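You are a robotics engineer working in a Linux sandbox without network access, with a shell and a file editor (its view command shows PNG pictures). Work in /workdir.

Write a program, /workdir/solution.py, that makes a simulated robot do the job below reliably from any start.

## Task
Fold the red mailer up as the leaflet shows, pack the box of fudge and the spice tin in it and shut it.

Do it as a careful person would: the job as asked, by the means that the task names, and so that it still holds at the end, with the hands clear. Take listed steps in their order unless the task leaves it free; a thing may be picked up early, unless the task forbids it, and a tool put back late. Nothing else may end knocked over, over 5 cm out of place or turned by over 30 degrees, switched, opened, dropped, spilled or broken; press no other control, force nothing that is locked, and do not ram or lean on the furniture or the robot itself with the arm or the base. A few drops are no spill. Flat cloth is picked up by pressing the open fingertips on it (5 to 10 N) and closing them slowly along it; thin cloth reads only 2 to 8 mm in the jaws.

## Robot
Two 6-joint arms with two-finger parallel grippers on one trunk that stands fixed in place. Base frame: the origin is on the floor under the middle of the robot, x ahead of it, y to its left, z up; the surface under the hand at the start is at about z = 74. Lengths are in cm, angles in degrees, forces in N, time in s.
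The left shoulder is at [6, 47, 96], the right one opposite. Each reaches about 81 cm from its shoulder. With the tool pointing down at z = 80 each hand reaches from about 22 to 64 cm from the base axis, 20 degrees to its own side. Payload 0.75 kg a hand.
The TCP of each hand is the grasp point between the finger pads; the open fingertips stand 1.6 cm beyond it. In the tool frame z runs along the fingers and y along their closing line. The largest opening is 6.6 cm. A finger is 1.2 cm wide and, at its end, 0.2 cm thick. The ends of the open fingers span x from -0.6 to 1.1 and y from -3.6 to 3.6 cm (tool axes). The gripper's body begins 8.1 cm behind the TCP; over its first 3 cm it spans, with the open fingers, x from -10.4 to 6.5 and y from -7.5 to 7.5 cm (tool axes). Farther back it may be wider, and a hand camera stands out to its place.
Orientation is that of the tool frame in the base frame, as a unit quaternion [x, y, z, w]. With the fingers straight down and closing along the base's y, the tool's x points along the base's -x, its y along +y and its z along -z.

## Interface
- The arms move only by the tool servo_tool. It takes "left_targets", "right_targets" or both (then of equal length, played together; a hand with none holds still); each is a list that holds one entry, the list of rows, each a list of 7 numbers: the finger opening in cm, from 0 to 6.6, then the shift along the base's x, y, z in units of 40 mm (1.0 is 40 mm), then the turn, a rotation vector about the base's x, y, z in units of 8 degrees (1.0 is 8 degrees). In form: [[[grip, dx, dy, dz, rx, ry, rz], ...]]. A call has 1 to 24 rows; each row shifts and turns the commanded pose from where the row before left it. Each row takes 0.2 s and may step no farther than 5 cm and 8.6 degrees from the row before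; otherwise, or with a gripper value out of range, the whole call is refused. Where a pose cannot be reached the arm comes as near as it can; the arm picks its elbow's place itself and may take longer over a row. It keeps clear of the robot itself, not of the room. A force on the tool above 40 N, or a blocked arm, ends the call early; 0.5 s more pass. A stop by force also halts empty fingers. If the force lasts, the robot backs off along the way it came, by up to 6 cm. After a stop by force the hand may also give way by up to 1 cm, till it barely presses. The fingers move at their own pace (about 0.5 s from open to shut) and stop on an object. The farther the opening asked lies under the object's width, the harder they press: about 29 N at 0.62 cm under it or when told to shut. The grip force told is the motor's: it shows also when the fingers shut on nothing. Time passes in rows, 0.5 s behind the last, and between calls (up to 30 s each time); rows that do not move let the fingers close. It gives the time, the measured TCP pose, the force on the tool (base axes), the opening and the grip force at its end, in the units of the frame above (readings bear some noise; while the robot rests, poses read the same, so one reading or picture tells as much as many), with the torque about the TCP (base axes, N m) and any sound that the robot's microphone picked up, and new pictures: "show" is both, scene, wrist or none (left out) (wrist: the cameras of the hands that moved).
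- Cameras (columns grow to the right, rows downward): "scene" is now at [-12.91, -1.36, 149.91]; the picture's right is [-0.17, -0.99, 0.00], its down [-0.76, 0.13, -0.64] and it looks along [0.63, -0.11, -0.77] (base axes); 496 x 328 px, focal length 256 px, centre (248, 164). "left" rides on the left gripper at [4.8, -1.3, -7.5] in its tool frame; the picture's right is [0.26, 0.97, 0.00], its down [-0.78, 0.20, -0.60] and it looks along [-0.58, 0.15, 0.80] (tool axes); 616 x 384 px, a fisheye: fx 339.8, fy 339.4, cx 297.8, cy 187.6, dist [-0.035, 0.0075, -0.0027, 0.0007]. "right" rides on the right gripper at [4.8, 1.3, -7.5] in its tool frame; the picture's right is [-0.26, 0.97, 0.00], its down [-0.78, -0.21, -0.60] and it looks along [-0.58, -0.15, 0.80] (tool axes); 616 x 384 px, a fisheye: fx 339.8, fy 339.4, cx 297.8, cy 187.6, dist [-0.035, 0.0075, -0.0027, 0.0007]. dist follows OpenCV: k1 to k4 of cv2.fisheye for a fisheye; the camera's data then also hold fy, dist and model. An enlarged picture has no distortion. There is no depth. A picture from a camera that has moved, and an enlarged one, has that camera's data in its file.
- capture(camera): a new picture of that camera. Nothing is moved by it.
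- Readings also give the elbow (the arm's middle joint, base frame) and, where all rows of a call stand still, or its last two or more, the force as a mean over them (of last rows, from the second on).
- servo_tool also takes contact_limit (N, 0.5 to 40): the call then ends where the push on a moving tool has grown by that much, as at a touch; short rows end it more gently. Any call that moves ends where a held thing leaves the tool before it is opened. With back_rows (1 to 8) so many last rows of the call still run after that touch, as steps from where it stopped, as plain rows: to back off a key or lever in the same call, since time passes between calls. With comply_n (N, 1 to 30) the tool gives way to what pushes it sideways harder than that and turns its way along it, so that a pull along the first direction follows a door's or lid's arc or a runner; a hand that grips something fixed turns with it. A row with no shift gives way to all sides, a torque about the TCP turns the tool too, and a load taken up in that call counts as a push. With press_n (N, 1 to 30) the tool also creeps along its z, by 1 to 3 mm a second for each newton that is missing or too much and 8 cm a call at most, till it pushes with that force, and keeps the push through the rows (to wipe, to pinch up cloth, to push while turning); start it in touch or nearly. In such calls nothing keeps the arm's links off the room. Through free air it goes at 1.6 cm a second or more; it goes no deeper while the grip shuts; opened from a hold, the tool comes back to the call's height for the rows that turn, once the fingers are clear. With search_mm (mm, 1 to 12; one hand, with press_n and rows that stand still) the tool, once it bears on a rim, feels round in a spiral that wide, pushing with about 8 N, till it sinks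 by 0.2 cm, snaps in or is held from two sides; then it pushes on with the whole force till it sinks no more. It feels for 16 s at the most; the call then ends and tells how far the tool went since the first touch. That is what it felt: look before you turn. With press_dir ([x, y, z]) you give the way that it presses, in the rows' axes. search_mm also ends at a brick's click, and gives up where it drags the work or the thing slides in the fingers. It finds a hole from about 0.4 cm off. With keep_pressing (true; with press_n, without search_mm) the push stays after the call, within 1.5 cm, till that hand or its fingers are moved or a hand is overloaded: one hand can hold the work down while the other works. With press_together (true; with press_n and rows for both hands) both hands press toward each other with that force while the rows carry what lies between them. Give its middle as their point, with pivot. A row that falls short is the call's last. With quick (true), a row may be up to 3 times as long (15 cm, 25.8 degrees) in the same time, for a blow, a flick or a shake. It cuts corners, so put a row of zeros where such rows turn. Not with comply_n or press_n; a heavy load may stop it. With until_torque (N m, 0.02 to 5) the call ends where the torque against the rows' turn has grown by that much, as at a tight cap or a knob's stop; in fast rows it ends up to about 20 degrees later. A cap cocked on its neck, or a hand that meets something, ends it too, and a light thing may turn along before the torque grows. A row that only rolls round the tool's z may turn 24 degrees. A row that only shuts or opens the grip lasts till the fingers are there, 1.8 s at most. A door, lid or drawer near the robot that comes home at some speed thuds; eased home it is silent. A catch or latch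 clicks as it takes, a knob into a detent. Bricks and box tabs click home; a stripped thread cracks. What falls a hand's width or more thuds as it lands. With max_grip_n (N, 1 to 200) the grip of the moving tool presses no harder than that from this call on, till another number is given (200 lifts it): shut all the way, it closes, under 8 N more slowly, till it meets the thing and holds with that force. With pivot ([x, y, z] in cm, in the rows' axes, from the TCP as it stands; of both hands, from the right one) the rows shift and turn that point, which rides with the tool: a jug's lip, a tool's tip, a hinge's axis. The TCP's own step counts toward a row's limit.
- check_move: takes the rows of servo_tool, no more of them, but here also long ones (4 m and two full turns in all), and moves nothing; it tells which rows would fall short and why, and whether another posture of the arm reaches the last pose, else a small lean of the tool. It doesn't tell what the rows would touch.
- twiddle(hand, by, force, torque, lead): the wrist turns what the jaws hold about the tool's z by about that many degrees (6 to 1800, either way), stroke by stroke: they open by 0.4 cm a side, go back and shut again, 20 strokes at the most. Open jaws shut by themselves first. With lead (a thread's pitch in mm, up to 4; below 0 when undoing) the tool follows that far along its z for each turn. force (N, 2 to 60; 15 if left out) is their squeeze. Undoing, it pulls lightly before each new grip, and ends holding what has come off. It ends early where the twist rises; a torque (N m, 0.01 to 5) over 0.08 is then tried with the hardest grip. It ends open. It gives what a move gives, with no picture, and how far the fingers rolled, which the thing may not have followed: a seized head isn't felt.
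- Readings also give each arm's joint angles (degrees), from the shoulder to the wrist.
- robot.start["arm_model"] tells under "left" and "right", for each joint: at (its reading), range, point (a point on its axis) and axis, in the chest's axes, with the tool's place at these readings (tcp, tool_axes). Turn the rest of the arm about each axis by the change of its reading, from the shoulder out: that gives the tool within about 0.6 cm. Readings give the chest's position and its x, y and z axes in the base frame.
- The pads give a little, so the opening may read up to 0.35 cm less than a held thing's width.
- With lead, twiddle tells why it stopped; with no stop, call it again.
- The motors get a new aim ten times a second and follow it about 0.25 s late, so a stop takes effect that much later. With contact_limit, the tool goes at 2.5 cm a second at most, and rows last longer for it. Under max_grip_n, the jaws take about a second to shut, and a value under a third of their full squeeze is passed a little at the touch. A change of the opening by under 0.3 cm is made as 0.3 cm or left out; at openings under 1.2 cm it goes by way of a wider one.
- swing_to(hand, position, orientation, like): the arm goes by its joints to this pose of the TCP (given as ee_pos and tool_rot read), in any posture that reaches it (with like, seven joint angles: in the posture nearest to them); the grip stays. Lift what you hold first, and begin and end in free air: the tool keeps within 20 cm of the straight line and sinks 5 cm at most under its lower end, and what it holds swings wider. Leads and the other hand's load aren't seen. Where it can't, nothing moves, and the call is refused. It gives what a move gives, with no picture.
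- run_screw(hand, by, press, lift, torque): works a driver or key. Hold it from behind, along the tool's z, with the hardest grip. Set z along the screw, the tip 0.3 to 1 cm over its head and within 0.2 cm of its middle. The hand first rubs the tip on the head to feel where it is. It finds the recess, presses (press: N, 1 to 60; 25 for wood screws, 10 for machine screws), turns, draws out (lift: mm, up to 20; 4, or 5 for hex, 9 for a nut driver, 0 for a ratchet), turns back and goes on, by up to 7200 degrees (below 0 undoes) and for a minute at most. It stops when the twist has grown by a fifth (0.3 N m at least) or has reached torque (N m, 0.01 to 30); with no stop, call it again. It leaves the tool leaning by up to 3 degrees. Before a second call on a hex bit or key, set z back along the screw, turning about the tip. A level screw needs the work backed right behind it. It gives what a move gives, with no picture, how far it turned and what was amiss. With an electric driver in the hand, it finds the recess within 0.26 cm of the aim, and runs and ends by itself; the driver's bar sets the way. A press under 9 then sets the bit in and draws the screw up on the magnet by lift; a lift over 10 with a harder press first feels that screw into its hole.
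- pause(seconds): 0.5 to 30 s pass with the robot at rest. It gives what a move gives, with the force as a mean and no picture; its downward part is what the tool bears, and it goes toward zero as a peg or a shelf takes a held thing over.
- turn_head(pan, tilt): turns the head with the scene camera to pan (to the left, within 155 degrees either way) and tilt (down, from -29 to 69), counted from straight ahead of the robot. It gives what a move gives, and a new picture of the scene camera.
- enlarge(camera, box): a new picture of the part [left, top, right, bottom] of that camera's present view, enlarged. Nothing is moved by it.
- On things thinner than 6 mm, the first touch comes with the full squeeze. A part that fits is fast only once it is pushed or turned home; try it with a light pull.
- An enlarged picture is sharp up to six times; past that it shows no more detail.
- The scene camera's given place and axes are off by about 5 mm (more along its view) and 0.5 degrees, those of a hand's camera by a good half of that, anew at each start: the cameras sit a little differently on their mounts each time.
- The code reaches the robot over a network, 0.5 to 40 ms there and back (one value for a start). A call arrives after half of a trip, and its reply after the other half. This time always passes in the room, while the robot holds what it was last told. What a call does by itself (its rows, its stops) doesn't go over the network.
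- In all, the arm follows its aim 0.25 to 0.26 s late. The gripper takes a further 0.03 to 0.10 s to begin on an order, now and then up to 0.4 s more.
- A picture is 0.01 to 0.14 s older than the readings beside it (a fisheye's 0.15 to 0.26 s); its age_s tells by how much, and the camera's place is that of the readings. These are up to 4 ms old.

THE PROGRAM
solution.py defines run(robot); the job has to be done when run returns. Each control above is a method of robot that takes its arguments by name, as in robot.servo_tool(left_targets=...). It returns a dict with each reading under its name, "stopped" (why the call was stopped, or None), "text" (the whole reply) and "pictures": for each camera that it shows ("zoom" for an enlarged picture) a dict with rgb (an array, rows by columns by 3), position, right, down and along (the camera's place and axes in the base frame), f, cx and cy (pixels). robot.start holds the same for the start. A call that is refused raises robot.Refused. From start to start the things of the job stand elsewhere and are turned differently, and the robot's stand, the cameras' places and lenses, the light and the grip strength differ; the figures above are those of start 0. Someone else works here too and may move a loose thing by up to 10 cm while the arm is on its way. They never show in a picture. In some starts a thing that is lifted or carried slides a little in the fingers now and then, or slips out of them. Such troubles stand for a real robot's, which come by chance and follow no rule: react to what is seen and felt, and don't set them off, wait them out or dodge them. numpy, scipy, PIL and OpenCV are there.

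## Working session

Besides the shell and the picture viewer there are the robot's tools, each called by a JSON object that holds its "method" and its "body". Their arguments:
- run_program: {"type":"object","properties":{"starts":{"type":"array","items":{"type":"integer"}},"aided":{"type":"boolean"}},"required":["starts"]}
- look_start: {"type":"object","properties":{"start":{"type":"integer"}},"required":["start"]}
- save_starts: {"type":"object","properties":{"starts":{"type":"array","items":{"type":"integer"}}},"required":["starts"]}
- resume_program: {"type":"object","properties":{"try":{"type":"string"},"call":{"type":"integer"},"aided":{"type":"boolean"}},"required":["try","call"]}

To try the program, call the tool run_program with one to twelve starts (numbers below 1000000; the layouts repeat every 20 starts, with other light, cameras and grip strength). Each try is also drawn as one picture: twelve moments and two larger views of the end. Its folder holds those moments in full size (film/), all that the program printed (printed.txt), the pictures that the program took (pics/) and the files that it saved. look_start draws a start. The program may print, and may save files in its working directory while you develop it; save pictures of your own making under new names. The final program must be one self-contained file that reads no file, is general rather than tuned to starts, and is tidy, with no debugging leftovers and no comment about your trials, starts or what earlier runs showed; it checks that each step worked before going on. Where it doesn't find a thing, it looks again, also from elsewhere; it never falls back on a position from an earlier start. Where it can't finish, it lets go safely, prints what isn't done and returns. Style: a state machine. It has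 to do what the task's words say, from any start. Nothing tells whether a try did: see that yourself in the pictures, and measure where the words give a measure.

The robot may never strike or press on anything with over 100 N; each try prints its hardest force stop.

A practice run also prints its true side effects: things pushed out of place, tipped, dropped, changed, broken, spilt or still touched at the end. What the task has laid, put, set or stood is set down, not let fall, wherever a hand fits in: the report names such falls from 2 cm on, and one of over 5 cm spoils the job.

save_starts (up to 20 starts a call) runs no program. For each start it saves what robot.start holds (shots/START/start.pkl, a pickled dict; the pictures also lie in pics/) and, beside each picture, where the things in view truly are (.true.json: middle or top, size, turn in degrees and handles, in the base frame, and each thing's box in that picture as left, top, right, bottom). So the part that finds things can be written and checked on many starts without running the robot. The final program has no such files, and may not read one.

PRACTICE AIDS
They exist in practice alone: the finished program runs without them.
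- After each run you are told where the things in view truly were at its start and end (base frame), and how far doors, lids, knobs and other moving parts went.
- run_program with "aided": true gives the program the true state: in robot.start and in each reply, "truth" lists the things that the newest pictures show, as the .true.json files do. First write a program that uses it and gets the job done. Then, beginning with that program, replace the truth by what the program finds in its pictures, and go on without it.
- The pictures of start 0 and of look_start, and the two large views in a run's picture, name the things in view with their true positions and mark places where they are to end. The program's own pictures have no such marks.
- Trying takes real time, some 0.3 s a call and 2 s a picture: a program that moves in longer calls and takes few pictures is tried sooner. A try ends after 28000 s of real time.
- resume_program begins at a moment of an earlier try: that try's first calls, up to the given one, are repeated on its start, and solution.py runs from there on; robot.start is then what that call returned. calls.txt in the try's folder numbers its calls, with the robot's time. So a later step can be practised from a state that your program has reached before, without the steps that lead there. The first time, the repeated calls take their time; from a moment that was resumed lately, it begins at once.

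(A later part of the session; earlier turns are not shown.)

View /tmp/chk.png

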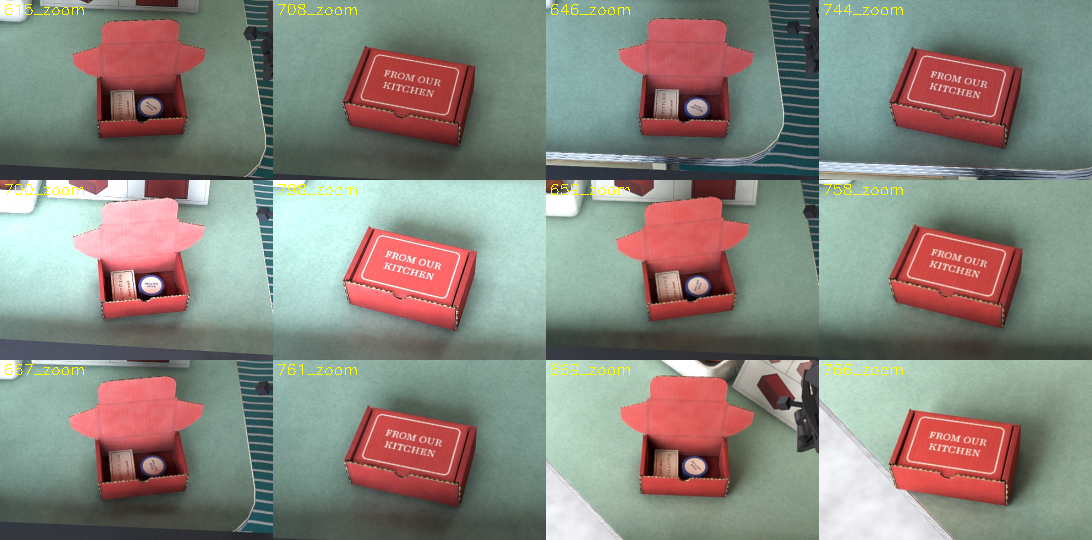

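{"method": "run_program", "body": {"starts": [1012,1013,1014,1015,1016,1017,1018,1019,1032,1035,1037,1039], "aided": false}}

```text
start 1012: the program ran to its end; ended at 1063 s after 630 calls; force stops 0; side effects: none; picture: runs/062_start1012/film.png
truly, at the start (base frame, cm): red mailer middle [41.3, 19.9, 74.1], turned -156.0 degrees; box of fudge middle [25.4, -4.3, 74.9], turned -11.0 degrees; red mailer inside top [41.5, 19.5, 74.3], turned -156.0 degrees; spice tin middle [43.0, -20.5, 74.9], turned -81.0 degrees; red mailer front wall middle [37.8, 27.7, 74.1], turned to 0.0 degrees (shut 90.0, open 0.0); red mailer left front ear middle [47.7, 32.1, 74.1], turned to -0.0 degrees (shut 90.0, open 0.0); red mailer left outer wall middle [52.4, 24.8, 74.1], turned to -0.0 degrees (shut 90.0, open 0.0); red mailer left wall top middle [55.6, 26.3, 74.1], turned to 0.0 degrees (shut 90.0, open 0.0); red mailer right lid wing middle [39.2, 0.1, 74.1], turned to 0.0 degrees (shut 90.0, open 0.0); red mailer back wall middle [44.9, 12.0, 74.1], turned to -0.0 degrees (shut 90.0, open 0.0); red mailer left back ear middle [54.8, 16.6, 74.1], turned to 0.0 degrees (shut 90.0, open 0.0); red mailer left inner wall middle [58.8, 27.8, 74.1], turned to 0.0 degrees (shut 90.0, open 0.0); red mailer right front ear middle [27.9, 23.1, 74.1], turned to -0.0 degrees (shut 90.0, open 0.0); red mailer right back ear middle [34.9, 7.6, 74.1], turned to 0.0 degrees (shut 90.0, open 0.0); red mailer right outer wall middle [30.3, 14.9, 74.1], turned to -0.0 degrees (shut 90.0, open 0.0); red mailer lid middle [48.4, 4.2, 74.1], turned to -0.0 degrees (shut 90.0, open 0.0)
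truly, at the end (base frame, cm): red mailer middle [33.9, 6.8, 74.1], turned -101.0 degrees; box of fudge middle [34.8, 10.3, 75.2], turned 169.0 degrees; spice tin middle [33.7, 4.3, 75.2], turned -63.0 degrees; red mailer left wall top middle [35.5, 15.2, 80.7], turned to 85.3 degrees (shut 90.0, open 0.0); red mailer left outer wall middle [35.6, 15.5, 77.4], turned to 89.6 degrees (shut 90.0, open 0.0); red mailer left lid wing middle [35.5, 14.3, 78.0], turned to 90.6 degrees (shut 90.0, open 0.0); red mailer left inner wall middle [35.4, 14.8, 77.5], turned to 94.0 degrees (shut 90.0, open 0.0); red mailer right wall top middle [32.2, -1.6, 80.7], turned to 84.2 degrees (shut 90.0, open 0.0); red mailer right outer wall middle [32.2, -1.9, 77.4], turned to 89.6 degrees (shut 90.0, open 0.0); red mailer right back ear middle [35.1, -2.1, 77.2], turned to 89.5 degrees (shut 90.0, open 0.0); red mailer right inner wall middle [32.3, -1.2, 77.5], turned to 95.2 degrees (shut 90.0, open 0.0); red mailer right front ear middle [29.2, -1.0, 77.3], turned to 89.5 degrees (shut 90.0, open 0.0); red mailer right lid wing middle [32.6, -0.2, 78.1], turned to 103.2 degrees (shut 90.0, open 0.0); red mailer lid middle [33.9, 6.8, 80.4], turned to 91.5 degrees (shut 90.0, open 0.0); red mailer front wall middle [28.5, 7.9, 77.4], turned to 89.3 degrees (shut 90.0, open 0.0); red mailer tuck flap middle [28.8, 7.8, 77.3], turned to 88.1 degrees (shut 90.0, open 0.0)
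truly, parts that move: red mailer front wall turns from 90 (shut) to 0 (open) degrees: 0 at the start, 0 to 147 on the way, 89.3 at the end; red mailer left front ear turns from 90 (shut) to 0 (open) degrees: -0 at the start, -27.9 to 172 on the way, 89.5 at the end; red mailer left outer wall turns from 90 (shut) to 0 (open) degrees: -0 at the start, -0.4 to 90.5 on the way, 89.6 at the end; red mailer left wall top turns from 90 (shut) to 0 (open) degrees: 0 at the start, -0.3 to 99.2 on the way, 85.3 at the end; red mailer right lid wing turns from 90 (shut) to 0 (open) degrees: 0 at the start, 0 to 172 on the way, 103.2 at the end; red mailer back wall turns from 90 (shut) to 0 (open) degrees: -0 at the start, -1.1 to 91.2 on the way, 91.1 at the end; red mailer left back ear turns from 90 (shut) to 0 (open) degrees: 0 at the start, 0 to 164 on the way, 89.5 at the end; red mailer left inner wall turns from 90 (shut) to 0 (open) degrees: 0 at the start, 0 to 98.9 on the way, 94 at the end
The mailer is folded, packed and shut.

start 1013: the program ran to its end; ended at 1051 s after 619 calls; force stops 0; side effects: none; picture: runs/062_start1013/film.png
truly, at the start (base frame, cm): red mailer middle [33.2, 8.8, 74.1], turned -50.0 degrees; box of fudge middle [48.3, -19.4, 74.9], turned 10.0 degrees; red mailer inside top [33.5, 9.1, 74.3], turned -50.0 degrees; spice tin middle [59.1, -10.1, 74.9], turned -24.0 degrees; red mailer back wall middle [39.9, 14.4, 74.1], turned to -0.0 degrees (shut 90.0, open 0.0); red mailer lid middle [46.4, 19.8, 74.1], turned to -0.0 degrees (shut 90.0, open 0.0); red mailer right back ear middle [46.7, 5.9, 74.1], turned to 0.0 degrees (shut 90.0, open 0.0); red mailer right inner wall middle [45.4, -6.0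, 74.1], turned to 0.0 degrees (shut 90.0, open 0.0); red mailer left back ear middle [32.8, 22.6, 74.1], turned to 0.0 degrees (shut 90.0, open 0.0); red mailer right front ear middle [33.5, -5.0, 74.1], turned to -0.0 degrees (shut 90.0, open 0.0); red mailer right wall top middle [43.2, -3.3, 74.1], turned to 0.0 degrees (shut 90.0, open 0.0); red mailer right lid wing middle [52.8, 12.0, 74.1], turned to 0.0 degrees (shut 90.0, open 0.0); red mailer left lid wing middle [40.0, 27.5, 74.1], turned to 0.0 degrees (shut 90.0, open 0.0); red mailer right outer wall middle [40.9, -0.5, 74.1], turned to -0.0 degrees (shut 90.0, open 0.0); red mailer left outer wall middle [25.5, 18.2, 74.1], turned to -0.0 degrees (shut 90.0, open 0.0); red mailer tuck flap middle [52.7, 24.9, 74.1], turned to -0.0 degrees (shut 90.0, open 0.0)
truly, at the end (base frame, cm): red mailer middle [34.8, 6.6, 74.1], turned -100.0 degrees; box of fudge middle [35.7, 10.4, 75.2], turned -10.0 degrees; red mailer inside top [35.2, 6.6, 74.3], turned -100.0 degrees; spice tin middle [34.4, 5.0, 75.2], turned -69.0 degrees; red mailer left wall top middle [36.3, 15.0, 80.7], turned to 81.8 degrees (shut 90.0, open 0.0); red mailer left outer wall middle [36.4, 15.3, 77.4], turned to 89.6 degrees (shut 90.0, open 0.0); red mailer left inner wall middle [36.2, 14.6, 77.6], turned to 97.5 degrees (shut 90.0, open 0.0); red mailer left lid wing middle [36.3, 14.1, 78.0], turned to 91.8 degrees (shut 90.0, open 0.0); red mailer right wall top middle [33.2, -1.7, 80.7], turned to 80.4 degrees (shut 90.0, open 0.0); red mailer left back ear middle [39.2, 14.5, 77.2], turned to 89.5 degrees (shut 90.0, open 0.0); red mailer right outer wall middle [33.2, -2.1, 77.4], turned to 89.7 degrees (shut 90.0,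 open 0.0); red mailer right back ear middle [36.1, -2.3, 77.2], turned to 89.5 degrees (shut 90.0, open 0.0); red mailer right inner wall middle [33.3, -1.4, 77.6], turned to 98.9 degrees (shut 90.0, open 0.0); red mailer right front ear middle [30.2, -1.2, 77.3], turned to 89.5 degrees (shut 90.0, open 0.0); red mailer right lid wing middle [33.6, -0.4, 78.1], turned to 103.2 degrees (shut 90.0, open 0.0); red mailer lid middle [34.8, 6.6, 80.4], turned to 91.5 degrees (shut 90.0, open 0.0)
truly, parts that move: red mailer back wall turns from 90 (shut) to 0 (open) degrees: -0 at the start, -0 to 91.2 on the way, 91.1 at the end; red mailer lid turns from 90 (shut) to 0 (open) degrees: -0 at the start, -3.1 to 91.5 on the way, 91.5 at the end; red mailer right back ear turns from 90 (shut) to 0 (open) degrees: 0 at the start, 0 to 164.7 on the way, 89.5 at the end; red mailer right inner wall turns from 90 (shut) to 0 (open) degrees: 0 at the start, 0 to 109.2 on the way, 98.9 at the end; red mailer left back ear turns from 90 (shut) to 0 (open) degrees: 0 at the start, 0 to 165.4 on the way, 89.5 at the end; red mailer right front ear turns from 90 (shut) to 0 (open) degrees: -0 at the start, -27.1 to 172 on the way, 89.5 at the end; red mailer right wall top turns from 90 (shut) to 0 (open) degrees: 0 at the start, -0.9 to 98.2 on the way, 80.4 at the end; red mailer right lid wing turns from 90 (shut) to 0 (open) degrees: 0 at the start, 0 to 172 on the way, 103.2 at the end
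The mailer is folded, packed and shut.

start 1014: the program ran to its end; ended at 1147 s after 665 calls; force stops 0; side effects: none; picture: runs/062_start1014/film.png
truly, at the start (base frame, cm): red mailer middle [25.1, 3.9, 74.1], turned -88.0 degrees; box of fudge middle [39.0, -13.5, 74.9], turned -132.0 degrees; red mailer inside top [25.5, 3.9, 74.3], turned -88.0 degrees; spice tin middle [53.9, -14.8, 74.9], turned 173.0 degrees; red mailer left back ear middle [33.1, 15.1, 74.1], turned to 0.0 degrees (shut 90.0, open 0.0); red mailer back wall middle [33.7, 4.2, 74.1], turned to -0.0 degrees (shut 90.0, open 0.0); red mailer right inner wall middle [25.8, -15.3, 74.1], turned to 0.0 degrees (shut 90.0, open 0.0); red mailer left lid wing middle [41.8, 14.6, 74.1], turned to 0.0 degrees (shut 90.0, open 0.0); red mailer right back ear middle [34.0, -6.7, 74.1], turned to 0.0 degrees (shut 90.0, open 0.0); red mailer lid middle [42.2, 4.5, 74.1], turned to -0.0 degrees (shut 90.0, open 0.0); red mailer left outer wall middle [24.6, 16.0, 74.1], turned to -0.0 degrees (shut 90.0, open 0.0); red mailer right wall top middle [25.7, -11.8, 74.1], turned to 0.0 degrees (shut 90.0, open 0.0); red mailer right lid wing middle [42.6, -5.6, 74.1], turned to 0.0 degrees (shut 90.0, open 0.0); red mailer left wall top middle [24.5, 19.6, 74.1], turned to 0.0 degrees (shut 90.0, open 0.0); red mailer right outer wall middle [25.5, -8.2, 74.1], turned to -0.0 degrees (shut 90.0, open 0.0); red mailer left inner wall middle [24.3, 23.1, 74.1], turned to 0.0 degrees (shut 90.0, open 0.0)
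truly, at the end (base frame, cm): red mailer middle [35.6, 9.1, 74.1], turned -101.0 degrees; box of fudge middle [36.5, 12.5, 75.2], turned -11.0 degrees; red mailer left wall top middle [37.2, 17.4, 80.7], turned to 84.4 degrees (shut 90.0, open 0.0); red mailer left outer wall middle [37.3, 17.7, 77.4], turned to 89.6 degrees (shut 90.0, open 0.0); red mailer left lid wing middle [37.2, 16.5, 78.0], turned to 91.0 degrees (shut 90.0, open 0.0); red mailer left inner wall middle [37.1, 17.0, 77.5], turned to 94.9 degrees (shut 90.0, open 0.0); red mailer left back ear middle [40.1, 16.9, 77.2], turned to 89.5 degrees (shut 90.0, open 0.0); red mailer right wall top middle [34.0, 0.7, 80.7], turned to 80.6 degrees (shut 90.0, open 0.0); red mailer lid middle [35.6, 9.0, 80.4], turned to 91.5 degrees (shut 90.0, open 0.0); red mailer front wall middle [30.3, 10.1, 77.4], turned to 89.3 degrees (shut 90.0, open 0.0); red mailer tuck flap middle [30.6, 10.0, 77.3], turned to 88.1 degrees (shut 90.0, open 0.0); red mailer right outer wall middle [33.9, 0.4, 77.4], turned to 89.6 degrees (shut 90.0, open 0.0); red mailer right back ear middle [36.9, 0.1, 77.2], turned to 89.5 degrees (shut 90.0, open 0.0); red mailer right inner wall middle [34.1, 1.1, 77.6], turned to 98.7 degrees (shut 90.0, open 0.0); red mailer right front ear middle [31.0, 1.3, 77.3], turned to 89.5 degrees (shut 90.0, open 0.0); red mailer right lid wing middle [34.4, 2.0, 78.1], turned to 103.2 degrees (shut 90.0, open 0.0)
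truly, parts that move: red mailer left back ear turns from 90 (shut) to 0 (open) degrees: 0 at the start, 0 to 167.8 on the way, 89.5 at the end; red mailer back wall turns from 90 (shut) to 0 (open) degrees: -0 at the start, -0 to 91.2 on the way, 91.1 at the end; red mailer right inner wall turns from 90 (shut) to 0 (open) degrees: 0 at the start, 0 to 98.9 on the way, 98.7 at the end; red mailer left lid wing turns from 90 (shut) to 0 (open) degrees: 0 at the start, 0 to 172 on the way, 91 at the end; red mailer right back ear turns from 90 (shut) to 0 (open) degrees: 0 at the start, 0 to 167.5 on the way, 89.5 at the end; red mailer lid turns from 90 (shut) to 0 (open) degrees: -0 at the start, -2.7 to 91.5 on the way, 91.5 at the end; red mailer left outer wall turns from 90 (shut) to 0 (open) degrees: -0 at the start, -0 to 90.6 on the way, 89.6 at the end; red mailer right wall top turns from 90 (shut) to 0 (open) degrees: 0 at the start, -0.7 to 99.5 on the way, 80.6 at the end
The mailer is folded, packed and shut.

start 1015: the program ran to its end; ended at 1359 s after 786 calls; force stops 0; side effects: none; picture: runs/062_start1015/film.png
truly, at the start (base frame, cm): red mailer middle [26.7, 21.4, 74.1], turned -89.0 degrees; box of fudge middle [33.9, -5.0, 74.9], turned 44.0 degrees; red mailer inside top [27.1, 21.4, 74.3], turned -89.0 degrees; spice tin middle [52.4, 3.9, 74.9], turned 64.0 degrees; red mailer left lid wing middle [43.6, 31.9, 74.1], turned to 0.0 degrees (shut 90.0, open 0.0); red mailer left back ear middle [34.9, 32.5, 74.1], turned to 0.0 degrees (shut 90.0, open 0.0); red mailer lid middle [43.8, 21.8, 74.1], turned to -0.0 degrees (shut 90.0, open 0.0); red mailer tuck flap middle [51.9, 22.0, 74.1], turned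 to -0.0 degrees (shut 90.0, open 0.0); red mailer back wall middle [35.3, 21.6, 74.1], turned to -0.0 degrees (shut 90.0, open 0.0); red mailer left wall top middle [26.3, 37.1, 74.1], turned to 0.0 degrees (shut 90.0, open 0.0); red mailer left outer wall middle [26.4, 33.5, 74.1], turned to -0.0 degrees (shut 90.0, open 0.0); red mailer left inner wall middle [26.3, 40.6, 74.1], turned to 0.0 degrees (shut 90.0, open 0.0); leaflet middle [72.5, 22.6, 87.3], turned -89.0 degrees; red mailer right lid wing middle [44.0, 11.7, 74.1], turned to 0.0 degrees (shut 90.0, open 0.0); red mailer right back ear middle [35.4, 10.7, 74.1], turned to 0.0 degrees (shut 90.0, open 0.0); red mailer left front ear middle [17.9, 32.1, 74.1], turned to -0.0 degrees (shut 90.0, open 0.0)
truly, at the end (base frame, cm): red mailer middle [36.1, 12.7, 74.1], turned -97.0 degrees; box of fudge middle [36.7, 16.4, 75.2], turned 171.0 degrees; red mailer inside top [36.5, 12.6, 74.3], turned -97.0 degrees; spice tin middle [35.7, 10.5, 75.2], turned 49.0 degrees; red mailer left wall top middle [37.1, 21.1, 80.7], turned to 81.2 degrees (shut 90.0, open 0.0); red mailer left front ear middle [34.1, 21.5, 77.3], turned to 89.5 degrees (shut 90.0, open 0.0); red mailer left outer wall middle [37.1, 21.5, 77.4], turned to 89.6 degrees (shut 90.0, open 0.0); red mailer left lid wing middle [37.1, 20.1, 78.0], turned to 95.3 degrees (shut 90.0, open 0.0); red mailer left inner wall middle [37.0, 20.8, 77.6], turned to 98.1 degrees (shut 90.0, open 0.0); red mailer left back ear middle [40.0, 20.8, 77.2], turned to 89.5 degrees (shut 90.0, open 0.0); red mailer lid middle [36.2, 12.7, 80.4], turned to 91.5 degrees (shut 90.0, open 0.0); red mailer front wall middle [30.7, 13.3, 77.4], turned to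 89.3 degrees (shut 90.0, open 0.0); red mailer tuck flap middle [31.0, 13.3, 77.3], turned to 88.1 degrees (shut 90.0, open 0.0); red mailer back wall middle [41.4, 12.1, 77.4], turned to 91.1 degrees (shut 90.0, open 0.0); red mailer right wall top middle [35.1, 4.2, 80.7], turned to 80.8 degrees (shut 90.0, open 0.0); red mailer right lid wing middle [35.4, 5.6, 78.1], turned to 103.3 degrees (shut 90.0, open 0.0)
truly, parts that move: red mailer left lid wing turns from 90 (shut) to 0 (open) degrees: 0 at the start, 0 to 172 on the way, 95.3 at the end; red mailer left back ear turns from 90 (shut) to 0 (open) degrees: 0 at the start, 0 to 166.9 on the way, 89.5 at the end; red mailer lid turns from 90 (shut) to 0 (open) degrees: -0 at the start, -30.6 to 91.5 on the way, 91.5 at the end; red mailer tuck flap turns from 90 (shut) to 0 (open) degrees: -0 at the start, -0 to 121.3 on the way, 88.1 at the end; red mailer back wall turns from 90 (shut) to 0 (open) degrees: -0 at the start, -0 to 91.2 on the way, 91.1 at the end; red mailer left wall top turns from 90 (shut) to 0 (open) degrees: 0 at the start, -0.3 to 95.3 on the way, 81.2 at the end; red mailer left outer wall turns from 90 (shut) to 0 (open) degrees: -0 at the start, -1.5 to 90.5 on the way, 89.6 at the end; red mailer left inner wall turns from 90 (shut) to 0 (open) degrees: 0 at the start, -0.3 to 110.5 on the way, 98.1 at the end
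The mailer is folded, packed and shut.

start 1016: the program ran to its end; ended at 1211 s after 700 calls; force stops 0; side effects: none; picture: runs/062_start1016/film.png
truly, at the start (base frame, cm): red mailer middle [30.0, 19.6, 74.1], turned -69.0 degrees; box of fudge middle [51.1, -2.8, 74.9], turned -153.0 degrees; red mailer inside top [30.3, 19.8, 74.3], turned -69.0 degrees; spice tin middle [48.5, -12.3, 74.9], turned -79.0 degrees; red mailer right inner wall middle [36.8, 1.7, 74.1], turned to 0.0 degrees (shut 90.0, open 0.0); red mailer right wall top middle [35.5, 4.9, 74.1], turned to 0.0 degrees (shut 90.0, open 0.0); red mailer lid middle [46.0, 25.7, 74.1], turned to -0.0 degrees (shut 90.0, open 0.0); red mailer left lid wing middle [42.4, 35.1, 74.1], turned to 0.0 degrees (shut 90.0, open 0.0); red mailer back wall middle [38.1, 22.7, 74.1], turned to -0.0 degrees (shut 90.0, open 0.0); red mailer left back ear middle [34.1, 32.8, 74.1], turned to 0.0 degrees (shut 90.0, open 0.0); red mailer right outer wall middle [34.2, 8.3, 74.1], turned to -0.0 degrees (shut 90.0, open 0.0); red mailer right front ear middle [25.9, 6.4, 74.1], turned to -0.0 degrees (shut 90.0, open 0.0); red mailer tuck flap middle [53.6, 28.6, 74.1], turned to -0.0 degrees (shut 90.0, open 0.0); red mailer right lid wing middle [49.6, 16.3, 74.1], turned to 0.0 degrees (shut 90.0, open 0.0); red mailer left outer wall middle [25.7, 30.9, 74.1], turned to -0.0 degrees (shut 90.0, open 0.0); red mailer right back ear middle [41.8, 12.5, 74.1], turned to 0.0 degrees (shut 90.0, open 0.0)
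truly, at the end (base frame, cm): red mailer middle [37.7, 8.8, 74.1], turned -105.0 degrees; box of fudge middle [38.9, 12.3, 75.2], turned 165.0 degrees; red mailer inside top [38.1, 8.7, 74.3], turned -105.0 degrees; spice tin middle [37.8, 6.7, 75.2], turned 99.0 degrees; red mailer left wall top middle [39.9, 17.1, 80.7], turned to 82.4 degrees (shut 90.0, open 0.0); red mailer left outer wall middle [40.0, 17.4, 77.4], turned to 89.6 degrees (shut 90.0, open 0.0); red mailer left lid wing middle [39.9, 16.2, 78.0], turned to 91.0 degrees (shut 90.0, open 0.0); red mailer left inner wall middle [39.8, 16.7, 77.5], turned to 96.9 degrees (shut 90.0, open 0.0); red mailer left back ear middle [42.8, 16.3, 77.2], turned to 89.5 degrees (shut 90.0, open 0.0); red mailer lid middle [37.8, 8.8, 80.4], turned to 91.5 degrees (shut 90.0, open 0.0); red mailer front wall middle [32.5, 10.2, 77.4], turned to 89.3 degrees (shut 90.0, open 0.0); red mailer tuck flap middle [32.8, 10.1, 77.3], turned to 88.1 degrees (shut 90.0, open 0.0); red mailer right wall top middle [35.6, 0.6, 80.7], turned to 80.7 degrees (shut 90.0, open 0.0); red mailer right outer wall middle [35.5, 0.3, 77.4], turned to 89.6 degrees (shut 90.0, open 0.0); red mailer right back ear middle [38.4, -0.2, 77.2], turned to 89.5 degrees (shut 90.0, open 0.0); red mailer right inner wall middle [35.7, 1.0, 77.6], turned to 98.6 degrees (shut 90.0, open 0.0)
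truly, parts that move: red mailer right inner wall turns from 90 (shut) to 0 (open) degrees: 0 at the start, -0.1 to 106.9 on the way, 98.6 at the end; red mailer right wall top turns from 90 (shut) to 0 (open) degrees: 0 at the start, -0.7 to 99.5 on the way, 80.7 at the end; red mailer lid turns from 90 (shut) to 0 (open) degrees: -0 at the start, -1.8 to 91.5 on the way, 91.5 at the end; red mailer left lid wing turns from 90 (shut) to 0 (open) degrees: 0 at the start, -0.9 to 172 on the way, 91 at the end; red mailer back wall turns from 90 (shut) to 0 (open) degrees: -0 at the start, -0 to 91.2 on the way, 91.1 at the end; red mailer left back ear turns from 90 (shut) to 0 (open) degrees: 0 at the start, 0 to 171 on the way, 89.5 at the end; red mailer right outer wall turns from 90 (shut) to 0 (open) degrees: -0 at the start, -0.1 to 90.5 on the way, 89.6 at the end; red mailer right front ear turns from 90 (shut) to 0 (open) degrees: -0 at the start, -27.9 to 172 on the way, 89.5 at the end
The mailer is folded, packed and shut.

start 1017: the program ran to its end; ended at 1217 s after 698 calls; force stops 0; side effects: none; picture: runs/062_start1017/film.png
truly, at the start (base frame, cm): red mailer middle [38.2, 24.4, 74.1], turned -82.0 degrees; box of fudge middle [34.9, -10.8, 74.9], turned 18.0 degrees; red mailer inside top [38.6, 24.5, 74.3], turned -82.0 degrees; spice tin middle [47.6, -8.2, 74.9], turned -31.0 degrees; red mailer left outer wall middle [36.6, 36.4, 74.1], turned to -0.0 degrees (shut 90.0, open 0.0); red mailer front wall middle [29.7, 23.3, 74.1], turned to 0.0 degrees (shut 90.0, open 0.0); red mailer back wall middle [46.8, 25.6, 74.1], turned to -0.0 degrees (shut 90.0, open 0.0); red mailer left front ear middle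 [28.3, 34.1, 74.1], turned to -0.0 degrees (shut 90.0, open 0.0); red mailer left back ear middle [45.2, 36.4, 74.1], turned to 0.0 degrees (shut 90.0, open 0.0); red mailer left wall top middle [36.1, 40.0, 74.1], turned to 0.0 degrees (shut 90.0, open 0.0); red mailer left inner wall middle [35.6, 43.5, 74.1], turned to 0.0 degrees (shut 90.0, open 0.0); red mailer right outer wall middle [39.8, 12.4, 74.1], turned to -0.0 degrees (shut 90.0, open 0.0); red mailer right front ear middle [31.3, 12.5, 74.1], turned to -0.0 degrees (shut 90.0, open 0.0); red mailer right back ear middle [48.1, 14.8, 74.1], turned to 0.0 degrees (shut 90.0, open 0.0); red mailer lid middle [55.2, 26.7, 74.1], turned to -0.0 degrees (shut 90.0, open 0.0); red mailer left lid wing middle [53.9, 36.7, 74.1], turned to 0.0 degrees (shut 90.0, open 0.0)
truly, at the end (base frame, cm): red mailer middle [35.9, 6.7, 74.1], turned -101.0 degrees; box of fudge middle [36.7, 10.3, 75.2], turned 168.0 degrees; spice tin middle [36.1, 4.5, 75.2], turned -98.0 degrees; red mailer left wall top middle [37.5, 15.0, 80.7], turned to 81.6 degrees (shut 90.0, open 0.0); red mailer left outer wall middle [37.6, 15.4, 77.4], turned to 89.6 degrees (shut 90.0, open 0.0); red mailer left inner wall middle [37.4, 14.7, 77.6], turned to 97.7 degrees (shut 90.0, open 0.0); red mailer left lid wing middle [37.5, 14.1, 78.0], turned to 91.9 degrees (shut 90.0, open 0.0); red mailer right wall top middle [34.2, -1.7, 80.7], turned to 83.8 degrees (shut 90.0, open 0.0); red mailer left back ear middle [40.4, 14.5, 77.2], turned to 89.5 degrees (shut 90.0, open 0.0); red mailer right outer wall middle [34.2, -2.0, 77.4], turned to 89.6 degrees (shut 90.0, open 0.0); red mailer right inner wall middle [34.3, -1.3,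 77.5], turned to 95.5 degrees (shut 90.0, open 0.0); red mailer right back ear middle [37.1, -2.2, 77.2], turned to 89.5 degrees (shut 90.0, open 0.0); red mailer right front ear middle [31.3, -1.1, 77.3], turned to 89.5 degrees (shut 90.0, open 0.0); red mailer right lid wing middle [34.6, -0.4, 78.1], turned to 103.2 degrees (shut 90.0, open 0.0); red mailer lid middle [35.9, 6.7, 80.4], turned to 91.5 degrees (shut 90.0, open 0.0); red mailer front wall middle [30.5, 7.7, 77.4], turned to 89.3 degrees (shut 90.0, open 0.0)
truly, parts that move: red mailer left outer wall turns from 90 (shut) to 0 (open) degrees: -0 at the start, -0 to 90.4 on the way, 89.6 at the end; red mailer front wall turns from 90 (shut) to 0 (open) degrees: 0 at the start, 0 to 144.8 on the way, 89.3 at the end; red mailer back wall turns from 90 (shut) to 0 (open) degrees: -0 at the start, -0 to 91.1 on the way, 91 at the end; red mailer left front ear turns from 90 (shut) to 0 (open) degrees: -0 at the start, -23.1 to 172 on the way, 89.5 at the end; red mailer left back ear turns from 90 (shut) to 0 (open) degrees: 0 at the start, 0 to 168 on the way, 89.5 at the end; red mailer left wall top turns from 90 (shut) to 0 (open) degrees: 0 at the start, -0.8 to 98.9 on the way, 81.6 at the end; red mailer left inner wall turns from 90 (shut) to 0 (open) degrees: 0 at the start, 0 to 110.1 on the way, 97.7 at the end; red mailer right outer wall turns from 90 (shut) to 0 (open) degrees: -0 at the start, -0.1 to 90.5 on the way, 89.6 at the end
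The mailer is folded, packed and shut.

start 1018: the program ran to its end; ended at 1215 s after 718 calls; force stops 1, the hardest at 40 N; side effects: none; picture: runs/062_start1018/film.png
truly, at the start (base frame, cm): red mailer middle [34.2, 13.6, 74.1], turned -103.0 degrees; box of fudge middle [38.4, -13.0, 74.9], turned -23.0 degrees; red mailer inside top [34.6, 13.6, 74.3], turned -103.0 degrees; spice tin middle [53.7, -12.4, 74.9], turned 63.0 degrees; red mailer front wall middle [25.9, 15.6, 74.1], turned to -0.0 degrees (shut 90.0, open 0.0); red mailer back wall middle [42.7, 11.6, 74.1], turned to -0.0 degrees (shut 90.0, open 0.0); red mailer right outer wall middle [31.5, 1.9, 74.1], turned to -0.0 degrees (shut 90.0, open 0.0); red mailer right front ear middle [23.5, 5.0, 74.1], turned to -0.0 degrees (shut 90.0, open 0.0); red mailer left outer wall middle [37.0, 25.4, 74.1], turned to -0.0 degrees (shut 90.0, open 0.0); red mailer left front ear middle [28.5, 26.2, 74.1], turned to -0.0 degrees (shut 90.0, open 0.0); red mailer right back ear middle [40.0, 1.1, 74.1], turned to 0.0 degrees (shut 90.0, open 0.0); red mailer right wall top middle [30.6, -1.6, 74.1], turned to 0.0 degrees (shut 90.0, open 0.0); red mailer left back ear middle [45.0, 22.3, 74.1], turned to 0.0 degrees (shut 90.0, open 0.0); red mailer left wall top middle [37.9, 28.9, 74.1], turned to 0.0 degrees (shut 90.0, open 0.0); red mailer lid middle [50.9, 9.7, 74.1], turned to -0.0 degrees (shut 90.0, open 0.0); red mailer right inner wall middle [29.8, -5.0, 74.1], turned to 0.0 degrees (shut 90.0, open 0.0)
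truly, at the end (base frame, cm): red mailer middle [35.9, 7.1, 74.1], turned -102.0 degrees; box of fudge middle [36.9, 11.0, 75.2], turned -12.0 degrees; red mailer left wall top middle [37.6, 15.5, 80.7], turned to 81.9 degrees (shut 90.0, open 0.0); red mailer left outer wall middle [37.7, 15.8, 77.4], turned to 89.6 degrees (shut 90.0, open 0.0); red mailer left inner wall middle [37.5, 15.1, 77.6], turned to 97.4 degrees (shut 90.0, open 0.0); red mailer left lid wing middle [37.6, 14.5, 78.0], turned to 92.4 degrees (shut 90.0, open 0.0); red mailer right wall top middle [34.2, -1.2, 80.7], turned to 81.7 degrees (shut 90.0, open 0.0); red mailer left back ear middle [40.5, 14.9, 77.2], turned to 89.5 degrees (shut 90.0, open 0.0); red mailer right outer wall middle [34.1, -1.6, 77.4], turned to 89.6 degrees (shut 90.0, open 0.0); red mailer right back ear middle [37.1, -1.8, 77.2], turned to 89.5 degrees (shut 90.0, open 0.0); red mailer right inner wall middle [34.3, -0.9, 77.6], turned to 97.6 degrees (shut 90.0, open 0.0); red mailer right front ear middle [31.2, -0.6, 77.3], turned to 89.5 degrees (shut 90.0, open 0.0); red mailer right lid wing middle [34.6, 0.1, 78.1], turned to 103.2 degrees (shut 90.0, open 0.0); red mailer lid middle [35.9, 7.1, 80.4], turned to 91.5 degrees (shut 90.0, open 0.0); red mailer front wall middle [30.6, 8.2, 77.4], turned to 89.3 degrees (shut 90.0, open 0.0); red mailer tuck flap middle [30.9, 8.1, 77.3], turned to 88.1 degrees (shut 90.0, open 0.0)
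truly, parts that move: red mailer front wall turns from 90 (shut) to 0 (open) degrees: -0 at the start, -0 to 147 on the way, 89.3 at the end; red mailer back wall turns from 90 (shut) to 0 (open) degrees: -0 at the start, -0 to 91.2 on the way, 91.1 at the end; red mailer right outer wall turns from 90 (shut) to 0 (open) degrees: -0 at the start, -0.2 to 90.5 on the way, 89.6 at the end; red mailer right front ear turns from 90 (shut) to 0 (open) degrees: -0 at the start, -27.9 to 172 on the way, 89.5 at the end; red mailer left outer wall turns from 90 (shut) to 0 (open) degrees: -0 at the start, -0 to 90.4 on the way, 89.6 at the end; red mailer left front ear turns from 90 (shut) to 0 (open) degrees: -0 at the start, -27.9 to 172 on the way, 89.5 at the end; red mailer right back ear turns from 90 (shut) to 0 (open) degrees: 0 at the start, 0 to 162.9 on the way, 89.5 at the end; red mailer right wall top turns from 90 (shut) to 0 (open) degrees: 0 at the start, -0.5 to 99.7 on the way, 81.7 at the end
The mailer is folded, packed and shut.

start 1019: the program ran to its end; ended at 1147 s after 668 calls; force stops 0; side effects: none; picture: runs/062_start1019/film.png
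truly, at the start (base frame, cm): red mailer middle [28.2, 21.5, 74.1], turned -79.0 degrees; box of fudge middle [31.6, -6.5, 74.9], turned -3.0 degrees; red mailer inside top [28.6, 21.6, 74.3], turned -79.0 degrees; spice tin middle [50.5, -0.5, 74.9], turned 63.0 degrees; red mailer left back ear middle [34.5, 33.8, 74.1], turned to 0.0 degrees (shut 90.0, open 0.0); red mailer left lid wing middle [43.2, 34.6, 74.1], turned to 0.0 degrees (shut 90.0, open 0.0); red mailer left outer wall middle [25.9, 33.4, 74.1], turned to -0.0 degrees (shut 90.0, open 0.0); red mailer back wall middle [36.7, 23.1, 74.1], turned to -0.0 degrees (shut 90.0, open 0.0); red mailer left wall top middle [25.3, 36.9, 74.1], turned to 0.0 degrees (shut 90.0, open 0.0); red mailer lid middle [45.0, 24.7, 74.1], turned to -0.0 degrees (shut 90.0, open 0.0); red mailer left inner wall middle [24.6, 40.4, 74.1], turned to 0.0 degrees (shut 90.0, open 0.0); red mailer tuck flap middle [53.0, 26.2, 74.1], turned to -0.0 degrees (shut 90.0, open 0.0); red mailer right inner wall middle [31.7, 2.6, 74.1], turned to 0.0 degrees (shut 90.0, open 0.0); red mailer left front ear middle [17.8, 30.6, 74.1], turned to -0.0 degrees (shut 90.0, open 0.0); red mailer right wall top middle [31.1, 6.1, 74.1], turned to 0.0 degrees (shut 90.0, open 0.0); red mailer right outer wall middle [30.4, 9.6, 74.1], turned to -0.0 degrees (shut 90.0, open 0.0)
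truly, at the end (base frame, cm): red mailer middle [35.2, 6.2, 74.1], turned -105.0 degrees; box of fudge middle [36.3, 9.6, 75.2], turned 164.0 degrees; spice tin middle [35.1, 4.2, 75.2], turned 62.0 degrees; red mailer left wall top middle [37.4, 14.4, 80.7], turned to 81.9 degrees (shut 90.0, open 0.0); red mailer left outer wall middle [37.5, 14.8, 77.4], turned to 89.6 degrees (shut 90.0, open 0.0); red mailer left inner wall middle [37.3, 14.1, 77.6], turned to 97.4 degrees (shut 90.0, open 0.0); red mailer left lid wing middle [37.3, 13.5, 78.0], turned to 92.0 degrees (shut 90.0, open 0.0); red mailer right wall top middle [33.0, -2.0, 80.7], turned to 83.3 degrees (shut 90.0, open 0.0); red mailer left back ear middle [40.3, 13.7, 77.2], turned to 89.5 degrees (shut 90.0, open 0.0); red mailer right outer wall middle [32.9, -2.3, 77.4], turned to 89.6 degrees (shut 90.0, open 0.0); red mailer right back ear middle [35.8, -2.8, 77.2], turned to 89.5 degrees (shut 90.0, open 0.0); red mailer right inner wall middle [33.1, -1.6, 77.5], turned to 96.0 degrees (shut 90.0, open 0.0); red mailer right lid wing middle [33.5, -0.7, 78.1], turned to 103.2 degrees (shut 90.0, open 0.0); red mailer right front ear middle [30.0, -1.2, 77.3], turned to 89.5 degrees (shut 90.0, open 0.0); red mailer lid middle [35.2, 6.2, 80.4], turned to 91.5 degrees (shut 90.0, open 0.0); red mailer front wall middle [30.0, 7.6, 77.4], turned to 89.3 degrees (shut 90.0, open 0.0)
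truly, parts that move: red mailer left back ear turns from 90 (shut) to 0 (open) degrees: 0 at the start, 0 to 162.8 on the way, 89.5 at the end; red mailer left lid wing turns from 90 (shut) to 0 (open) degrees: 0 at the start, -0.5 to 172 on the way, 92 at the end; red mailer left outer wall turns from 90 (shut) to 0 (open) degrees: -0 at the start, -0 to 90.4 on the way, 89.6 at the end; red mailer back wall turns from 90 (shut) to 0 (open) degrees: -0 at the start, -0 to 91.2 on the way, 91 at the end; red mailer left wall top turns from 90 (shut) to 0 (open) degrees: 0 at the start, -0.6 to 98.2 on the way, 81.9 at the end; red mailer lid turns from 90 (shut) to 0 (open) degrees: -0 at the start, -1.1 to 91.5 on the way, 91.5 at the end; red mailer left inner wall turns from 90 (shut) to 0 (open) degrees: 0 at the start, 0 to 110.1 on the way, 97.4 at the end; red mailer tuck flap turns from 90 (shut) to 0 (open) degrees: -0 at the start, -0 to 117 on the way, 88.1 at the end
The mailer is folded, packed and shut.

start 1032: the program ran to its end; ended at 2147 s after 1257 calls; force stops 0; side effects: none; picture: runs/062_start1032/film.png
truly, at the start (base frame, cm): red mailer middle [41.3, 19.8, 74.1], turned -156.0 degrees; box of fudge middle [25.4, -4.3, 74.9], turned -11.0 degrees; red mailer inside top [41.5, 19.5, 74.3], turned -156.0 degrees; spice tin middle [43.0, -20.5, 74.9], turned -81.0 degrees; red mailer left front ear middle [47.7, 32.1, 74.1], turned to -0.0 degrees (shut 90.0, open 0.0); red mailer right lid wing middle [39.2, 0.1, 74.1], turned to 0.0 degrees (shut 90.0, open 0.0); red mailer front wall middle [37.8, 27.7, 74.1], turned to 0.0 degrees (shut 90.0, open 0.0); red mailer right back ear middle [34.9, 7.6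, 74.1], turned to 0.0 degrees (shut 90.0, open 0.0); red mailer left outer wall middle [52.4, 24.8, 74.1], turned to -0.0 degrees (shut 90.0, open 0.0); red mailer left wall top middle [55.6, 26.3, 74.1], turned to 0.0 degrees (shut 90.0, open 0.0); red mailer left inner wall middle [58.8, 27.8, 74.1], turned to 0.0 degrees (shut 90.0, open 0.0); red mailer right inner wall middle [23.8, 11.9, 74.1], turned to 0.0 degrees (shut 90.0, open 0.0); red mailer right wall top middle [27.1, 13.4, 74.1], turned to 0.0 degrees (shut 90.0, open 0.0); red mailer right outer wall middle [30.3, 14.9, 74.1], turned to -0.0 degrees (shut 90.0, open 0.0); red mailer lid middle [48.4, 4.2, 74.1], turned to -0.0 degrees (shut 90.0, open 0.0); red mailer right front ear middle [27.9, 23.1, 74.1], turned to -0.0 degrees (shut 90.0, open 0.0)
truly, at the end (base frame, cm): red mailer middle [41.3, 19.8, 74.1], turned -156.0 degrees; box of fudge middle [28.1, -0.5, 74.9], turned -95.0 degrees; red mailer inside top [41.5, 19.5, 74.3], turned -156.0 degrees; spice tin middle [43.0, -20.5, 74.9], turned -81.0 degrees; red mailer front wall middle [37.8, 27.7, 74.1], turned to 0.0 degrees (shut 90.0, open 0.0); red mailer right front ear middle [27.9, 23.1, 74.1], turned to -0.0 degrees (shut 90.0, open 0.0); red mailer left front ear middle [47.7, 32.1, 74.1], turned to -0.0 degrees (shut 90.0, open 0.0); red mailer right outer wall middle [30.3, 14.9, 74.1], turned to -0.0 degrees (shut 90.0, open 0.0); red mailer right wall top middle [27.1, 13.4, 74.1], turned to 0.0 degrees (shut 90.0, open 0.0); red mailer right inner wall middle [23.8, 11.9, 74.1], turned to 0.0 degrees (shut 90.0, open 0.0); red mailer left outer wall middle [52.4, 24.8, 74.1], turned to -0.0 degrees (shut 90.0, open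 0.0); red mailer right lid wing middle [39.2, 0.1, 74.1], turned to 0.0 degrees (shut 90.0, open 0.0); red mailer back wall middle [44.9, 11.9, 74.1], turned to -0.0 degrees (shut 90.0, open 0.0); red mailer right back ear middle [34.9, 7.6, 74.1], turned to 0.0 degrees (shut 90.0, open 0.0); red mailer left wall top middle [55.6, 26.3, 74.1], turned to 0.0 degrees (shut 90.0, open 0.0); red mailer tuck flap middle [51.8, -3.2, 74.1], turned to -0.0 degrees (shut 90.0, open 0.0)
truly, parts that move: red mailer left front ear turns from 90 (shut) to 0 (open) degrees: -0 at the start, -0 to -0 on the way, -0 at the end; red mailer right lid wing turns from 90 (shut) to 0 (open) degrees: 0 at the start, 0 to 0 on the way, 0 at the end; red mailer front wall turns from 90 (shut) to 0 (open) degrees: 0 at the start, 0 to 0 on the way, 0 at the end; red mailer right back ear turns from 90 (shut) to 0 (open) degrees: 0 at the start, 0 to 0 on the way, 0 at the end; red mailer left outer wall turns from 90 (shut) to 0 (open) degrees: -0 at the start, -0 to -0 on the way, -0 at the end; red mailer left wall top turns from 90 (shut) to 0 (open) degrees: 0 at the start, 0 to 0 on the way, 0 at the end; red mailer left inner wall turns from 90 (shut) to 0 (open) degrees: 0 at the start, 0 to 0 on the way, 0 at the end; red mailer right inner wall turns from 90 (shut) to 0 (open) degrees: 0 at the start, 0 to 0 on the way, 0 at the end
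Trouble at 'set the goods aside': could not make room for the mailer.
Trouble at 'set the goods aside': could not make room for the mailer.
Trouble at 'set the goods aside': could not make room for the mailer.
Trouble at 'set the goods aside': could not make room for the mailer.
Trouble at 'set the goods aside': could not make room for the mailer.
Trouble at 'set the goods aside': could not make room for the mailer.
Not done: set the goods aside, and all that follows.

start 1035: the program ran to its end; ended at 1298 s after 764 calls; force stops 0; side effects: none; picture: runs/062_start1035/film.png
truly, at the start (base frame, cm): red mailer middle [26.7, 21.4, 74.1], turned -89.0 degrees; box of fudge middle [33.9, -5.0, 74.9], turned 44.0 degrees; red mailer inside top [27.1, 21.4, 74.3], turned -89.0 degrees; spice tin middle [52.4, 3.9, 74.9], turned 64.0 degrees; red mailer left back ear middle [35.0, 32.5, 74.1], turned to 0.0 degrees (shut 90.0, open 0.0); red mailer left lid wing middle [43.6, 31.9, 74.1], turned to 0.0 degrees (shut 90.0, open 0.0); red mailer left outer wall middle [26.4, 33.5, 74.1], turned to -0.0 degrees (shut 90.0, open 0.0); red mailer left wall top middle [26.3, 37.1, 74.1], turned to 0.0 degrees (shut 90.0, open 0.0); red mailer back wall middle [35.3, 21.6, 74.1], turned to -0.0 degrees (shut 90.0, open 0.0); red mailer left inner wall middle [26.3, 40.6, 74.1], turned to 0.0 degrees (shut 90.0, open 0.0); red mailer lid middle [43.8, 21.8, 74.1], turned to -0.0 degrees (shut 90.0, open 0.0); red mailer left front ear middle [17.9, 32.1, 74.1], turned to -0.0 degrees (shut 90.0, open 0.0); red mailer tuck flap middle [51.9, 22.0, 74.1], turned to -0.0 degrees (shut 90.0, open 0.0); red mailer front wall middle [18.1, 21.2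, 74.1], turned to 0.0 degrees (shut 90.0, open 0.0); red mailer right back ear middle [35.4, 10.7, 74.1], turned to 0.0 degrees (shut 90.0, open 0.0); red mailer right lid wing middle [44.0, 11.7, 74.1], turned to 0.0 degrees (shut 90.0, open 0.0)
truly, at the end (base frame, cm): red mailer middle [36.7, 12.1, 74.1], turned -91.0 degrees; box of fudge middle [36.9, 15.8, 75.2], turned -2.0 degrees; red mailer inside top [37.1, 12.1, 74.3], turned -91.0 degrees; spice tin middle [36.9, 9.2, 75.2], turned 44.0 degrees; red mailer left wall top middle [36.8, 20.6, 80.7], turned to 81.6 degrees (shut 90.0, open 0.0); red mailer left outer wall middle [36.8, 21.0, 77.4], turned to 89.6 degrees (shut 90.0, open 0.0); red mailer left lid wing middle [36.9, 19.7, 78.0], turned to 91.8 degrees (shut 90.0, open 0.0); red mailer left inner wall middle [36.8, 20.3, 77.6], turned to 97.7 degrees (shut 90.0, open 0.0); red mailer left back ear middle [39.8, 20.6, 77.2], turned to 89.5 degrees (shut 90.0, open 0.0); red mailer lid middle [36.7, 12.1, 80.4], turned to 91.5 degrees (shut 90.0, open 0.0); red mailer front wall middle [31.2, 12.2, 77.4], turned to 89.3 degrees (shut 90.0, open 0.0); red mailer tuck flap middle [31.5, 12.2, 77.3], turned to 88.1 degrees (shut 90.0, open 0.0); red mailer back wall middle [42.0, 12.1, 77.4], turned to 91.1 degrees (shut 90.0, open 0.0); red mailer right wall top middle [36.6, 3.6, 80.7], turned to 81.0 degrees (shut 90.0, open 0.0); red mailer right front ear middle [33.5, 3.7, 77.3], turned to 89.5 degrees (shut 90.0, open 0.0); red mailer right outer wall middle [36.6, 3.3, 77.4], turned to 89.6 degrees (shut 90.0, open 0.0)
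truly, parts that move: red mailer left back ear turns from 90 (shut) to 0 (open) degrees: 0 at the start, 0 to 166.4 on the way, 89.5 at the end; red mailer left lid wing turns from 90 (shut) to 0 (open) degrees: 0 at the start, -0.3 to 172 on the way, 91.8 at the end; red mailer left outer wall turns from 90 (shut) to 0 (open) degrees: -0 at the start, -0 to 90.4 on the way, 89.6 at the end; red mailer left wall top turns from 90 (shut) to 0 (open) degrees: 0 at the start, -0.7 to 98.5 on the way, 81.6 at the end; red mailer back wall turns from 90 (shut) to 0 (open) degrees: -0 at the start, -0 to 91.2 on the way, 91.1 at the end; red mailer left inner wall turns from 90 (shut) to 0 (open) degrees: 0 at the start, 0 to 109.7 on the way, 97.7 at the end; red mailer lid turns from 90 (shut) to 0 (open) degrees: -0 at the start, -1.8 to 91.5 on the way, 91.5 at the end; red mailer left front ear turns from 90 (shut) to 0 (open) degrees: -0 at the start, -23.9 to 172 on the way, 89.5 at the end
Trouble at 'set the goods aside': the box of fudge is not where it was.
The mailer is folded, packed and shut.

start 1037: the program ran to its end; ended at 1222 s after 715 calls; force stops 0; side effects: none; picture: runs/062_start1037/film.png
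truly, at the start (base frame, cm): red mailer middle [38.2, 24.4, 74.1], turned -82.0 degrees; box of fudge middle [34.9, -10.7, 74.9], turned 18.0 degrees; red mailer inside top [38.6, 24.5, 74.3], turned -82.0 degrees; spice tin middle [47.6, -8.2, 74.9], turned -31.0 degrees; red mailer back wall middle [46.8, 25.6, 74.1], turned to -0.0 degrees (shut 90.0, open 0.0); red mailer left back ear middle [45.2, 36.4, 74.1], turned to 0.0 degrees (shut 90.0, open 0.0); red mailer left outer wall middle [36.6, 36.4, 74.1], turned to -0.0 degrees (shut 90.0, open 0.0); red mailer front wall middle [29.7, 23.3, 74.1], turned to 0.0 degrees (shut 90.0, open 0.0); red mailer right back ear middle [48.1, 14.8, 74.1], turned to 0.0 degrees (shut 90.0, open 0.0); red mailer left wall top middle [36.1, 40.0, 74.1], turned to 0.0 degrees (shut 90.0, open 0.0); red mailer lid middle [55.2, 26.7, 74.1], turned to -0.0 degrees (shut 90.0, open 0.0); red mailer right outer wall middle [39.8, 12.4, 74.1], turned to -0.0 degrees (shut 90.0, open 0.0); red mailer left front ear middle [28.3, 34.1, 74.1], turned to -0.0 degrees (shut 90.0, open 0.0); red mailer right inner wall middle [40.8, 5.4, 74.1], turned to 0.0 degrees (shut 90.0, open 0.0); red mailer left lid wing middle [53.8, 36.7, 74.1], turned to 0.0 degrees (shut 90.0, open 0.0); red mailer right front ear middle [31.2, 12.5, 74.1], turned to -0.0 degrees (shut 90.0, open 0.0)
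truly, at the end (base frame, cm): red mailer middle [36.1, 6.1, 74.1], turned -103.0 degrees; box of fudge middle [37.0, 9.7, 75.2], turned 166.0 degrees; spice tin middle [35.7, 3.6, 75.2], turned -176.0 degrees; red mailer left wall top middle [38.0, 14.4, 80.7], turned to 84.9 degrees (shut 90.0, open 0.0); red mailer left outer wall middle [38.1, 14.8, 77.4], turned to 89.6 degrees (shut 90.0, open 0.0); red mailer left lid wing middle [38.0, 13.5, 78.0], turned to 91.5 degrees (shut 90.0, open 0.0); red mailer left inner wall middle [37.9, 14.1, 77.5], turned to 94.4 degrees (shut 90.0, open 0.0); red mailer right wall top middle [34.2, -2.2, 80.7], turned to 80.5 degrees (shut 90.0, open 0.0); red mailer left back ear middle [40.9, 13.8, 77.2], turned to 89.5 degrees (shut 90.0, open 0.0); red mailer right outer wall middle [34.2, -2.5, 77.4], turned to 89.6 degrees (shut 90.0, open 0.0); red mailer right inner wall middle [34.3, -1.8, 77.6], turned to 98.8 degrees (shut 90.0, open 0.0); red mailer right back ear middle [37.1, -2.8, 77.2], turned to 89.5 degrees (shut 90.0, open 0.0); red mailer right front ear middle [31.3, -1.5, 77.3], turned to 89.5 degrees (shut 90.0, open 0.0); red mailer right lid wing middle [34.7, -0.9, 78.1], turned to 103.2 degrees (shut 90.0, open 0.0); red mailer lid middle [36.2, 6.1, 80.4], turned to 91.5 degrees (shut 90.0, open 0.0); red mailer front wall middle [30.8, 7.3, 77.4], turned to 89.3 degrees (shut 90.0, open 0.0)
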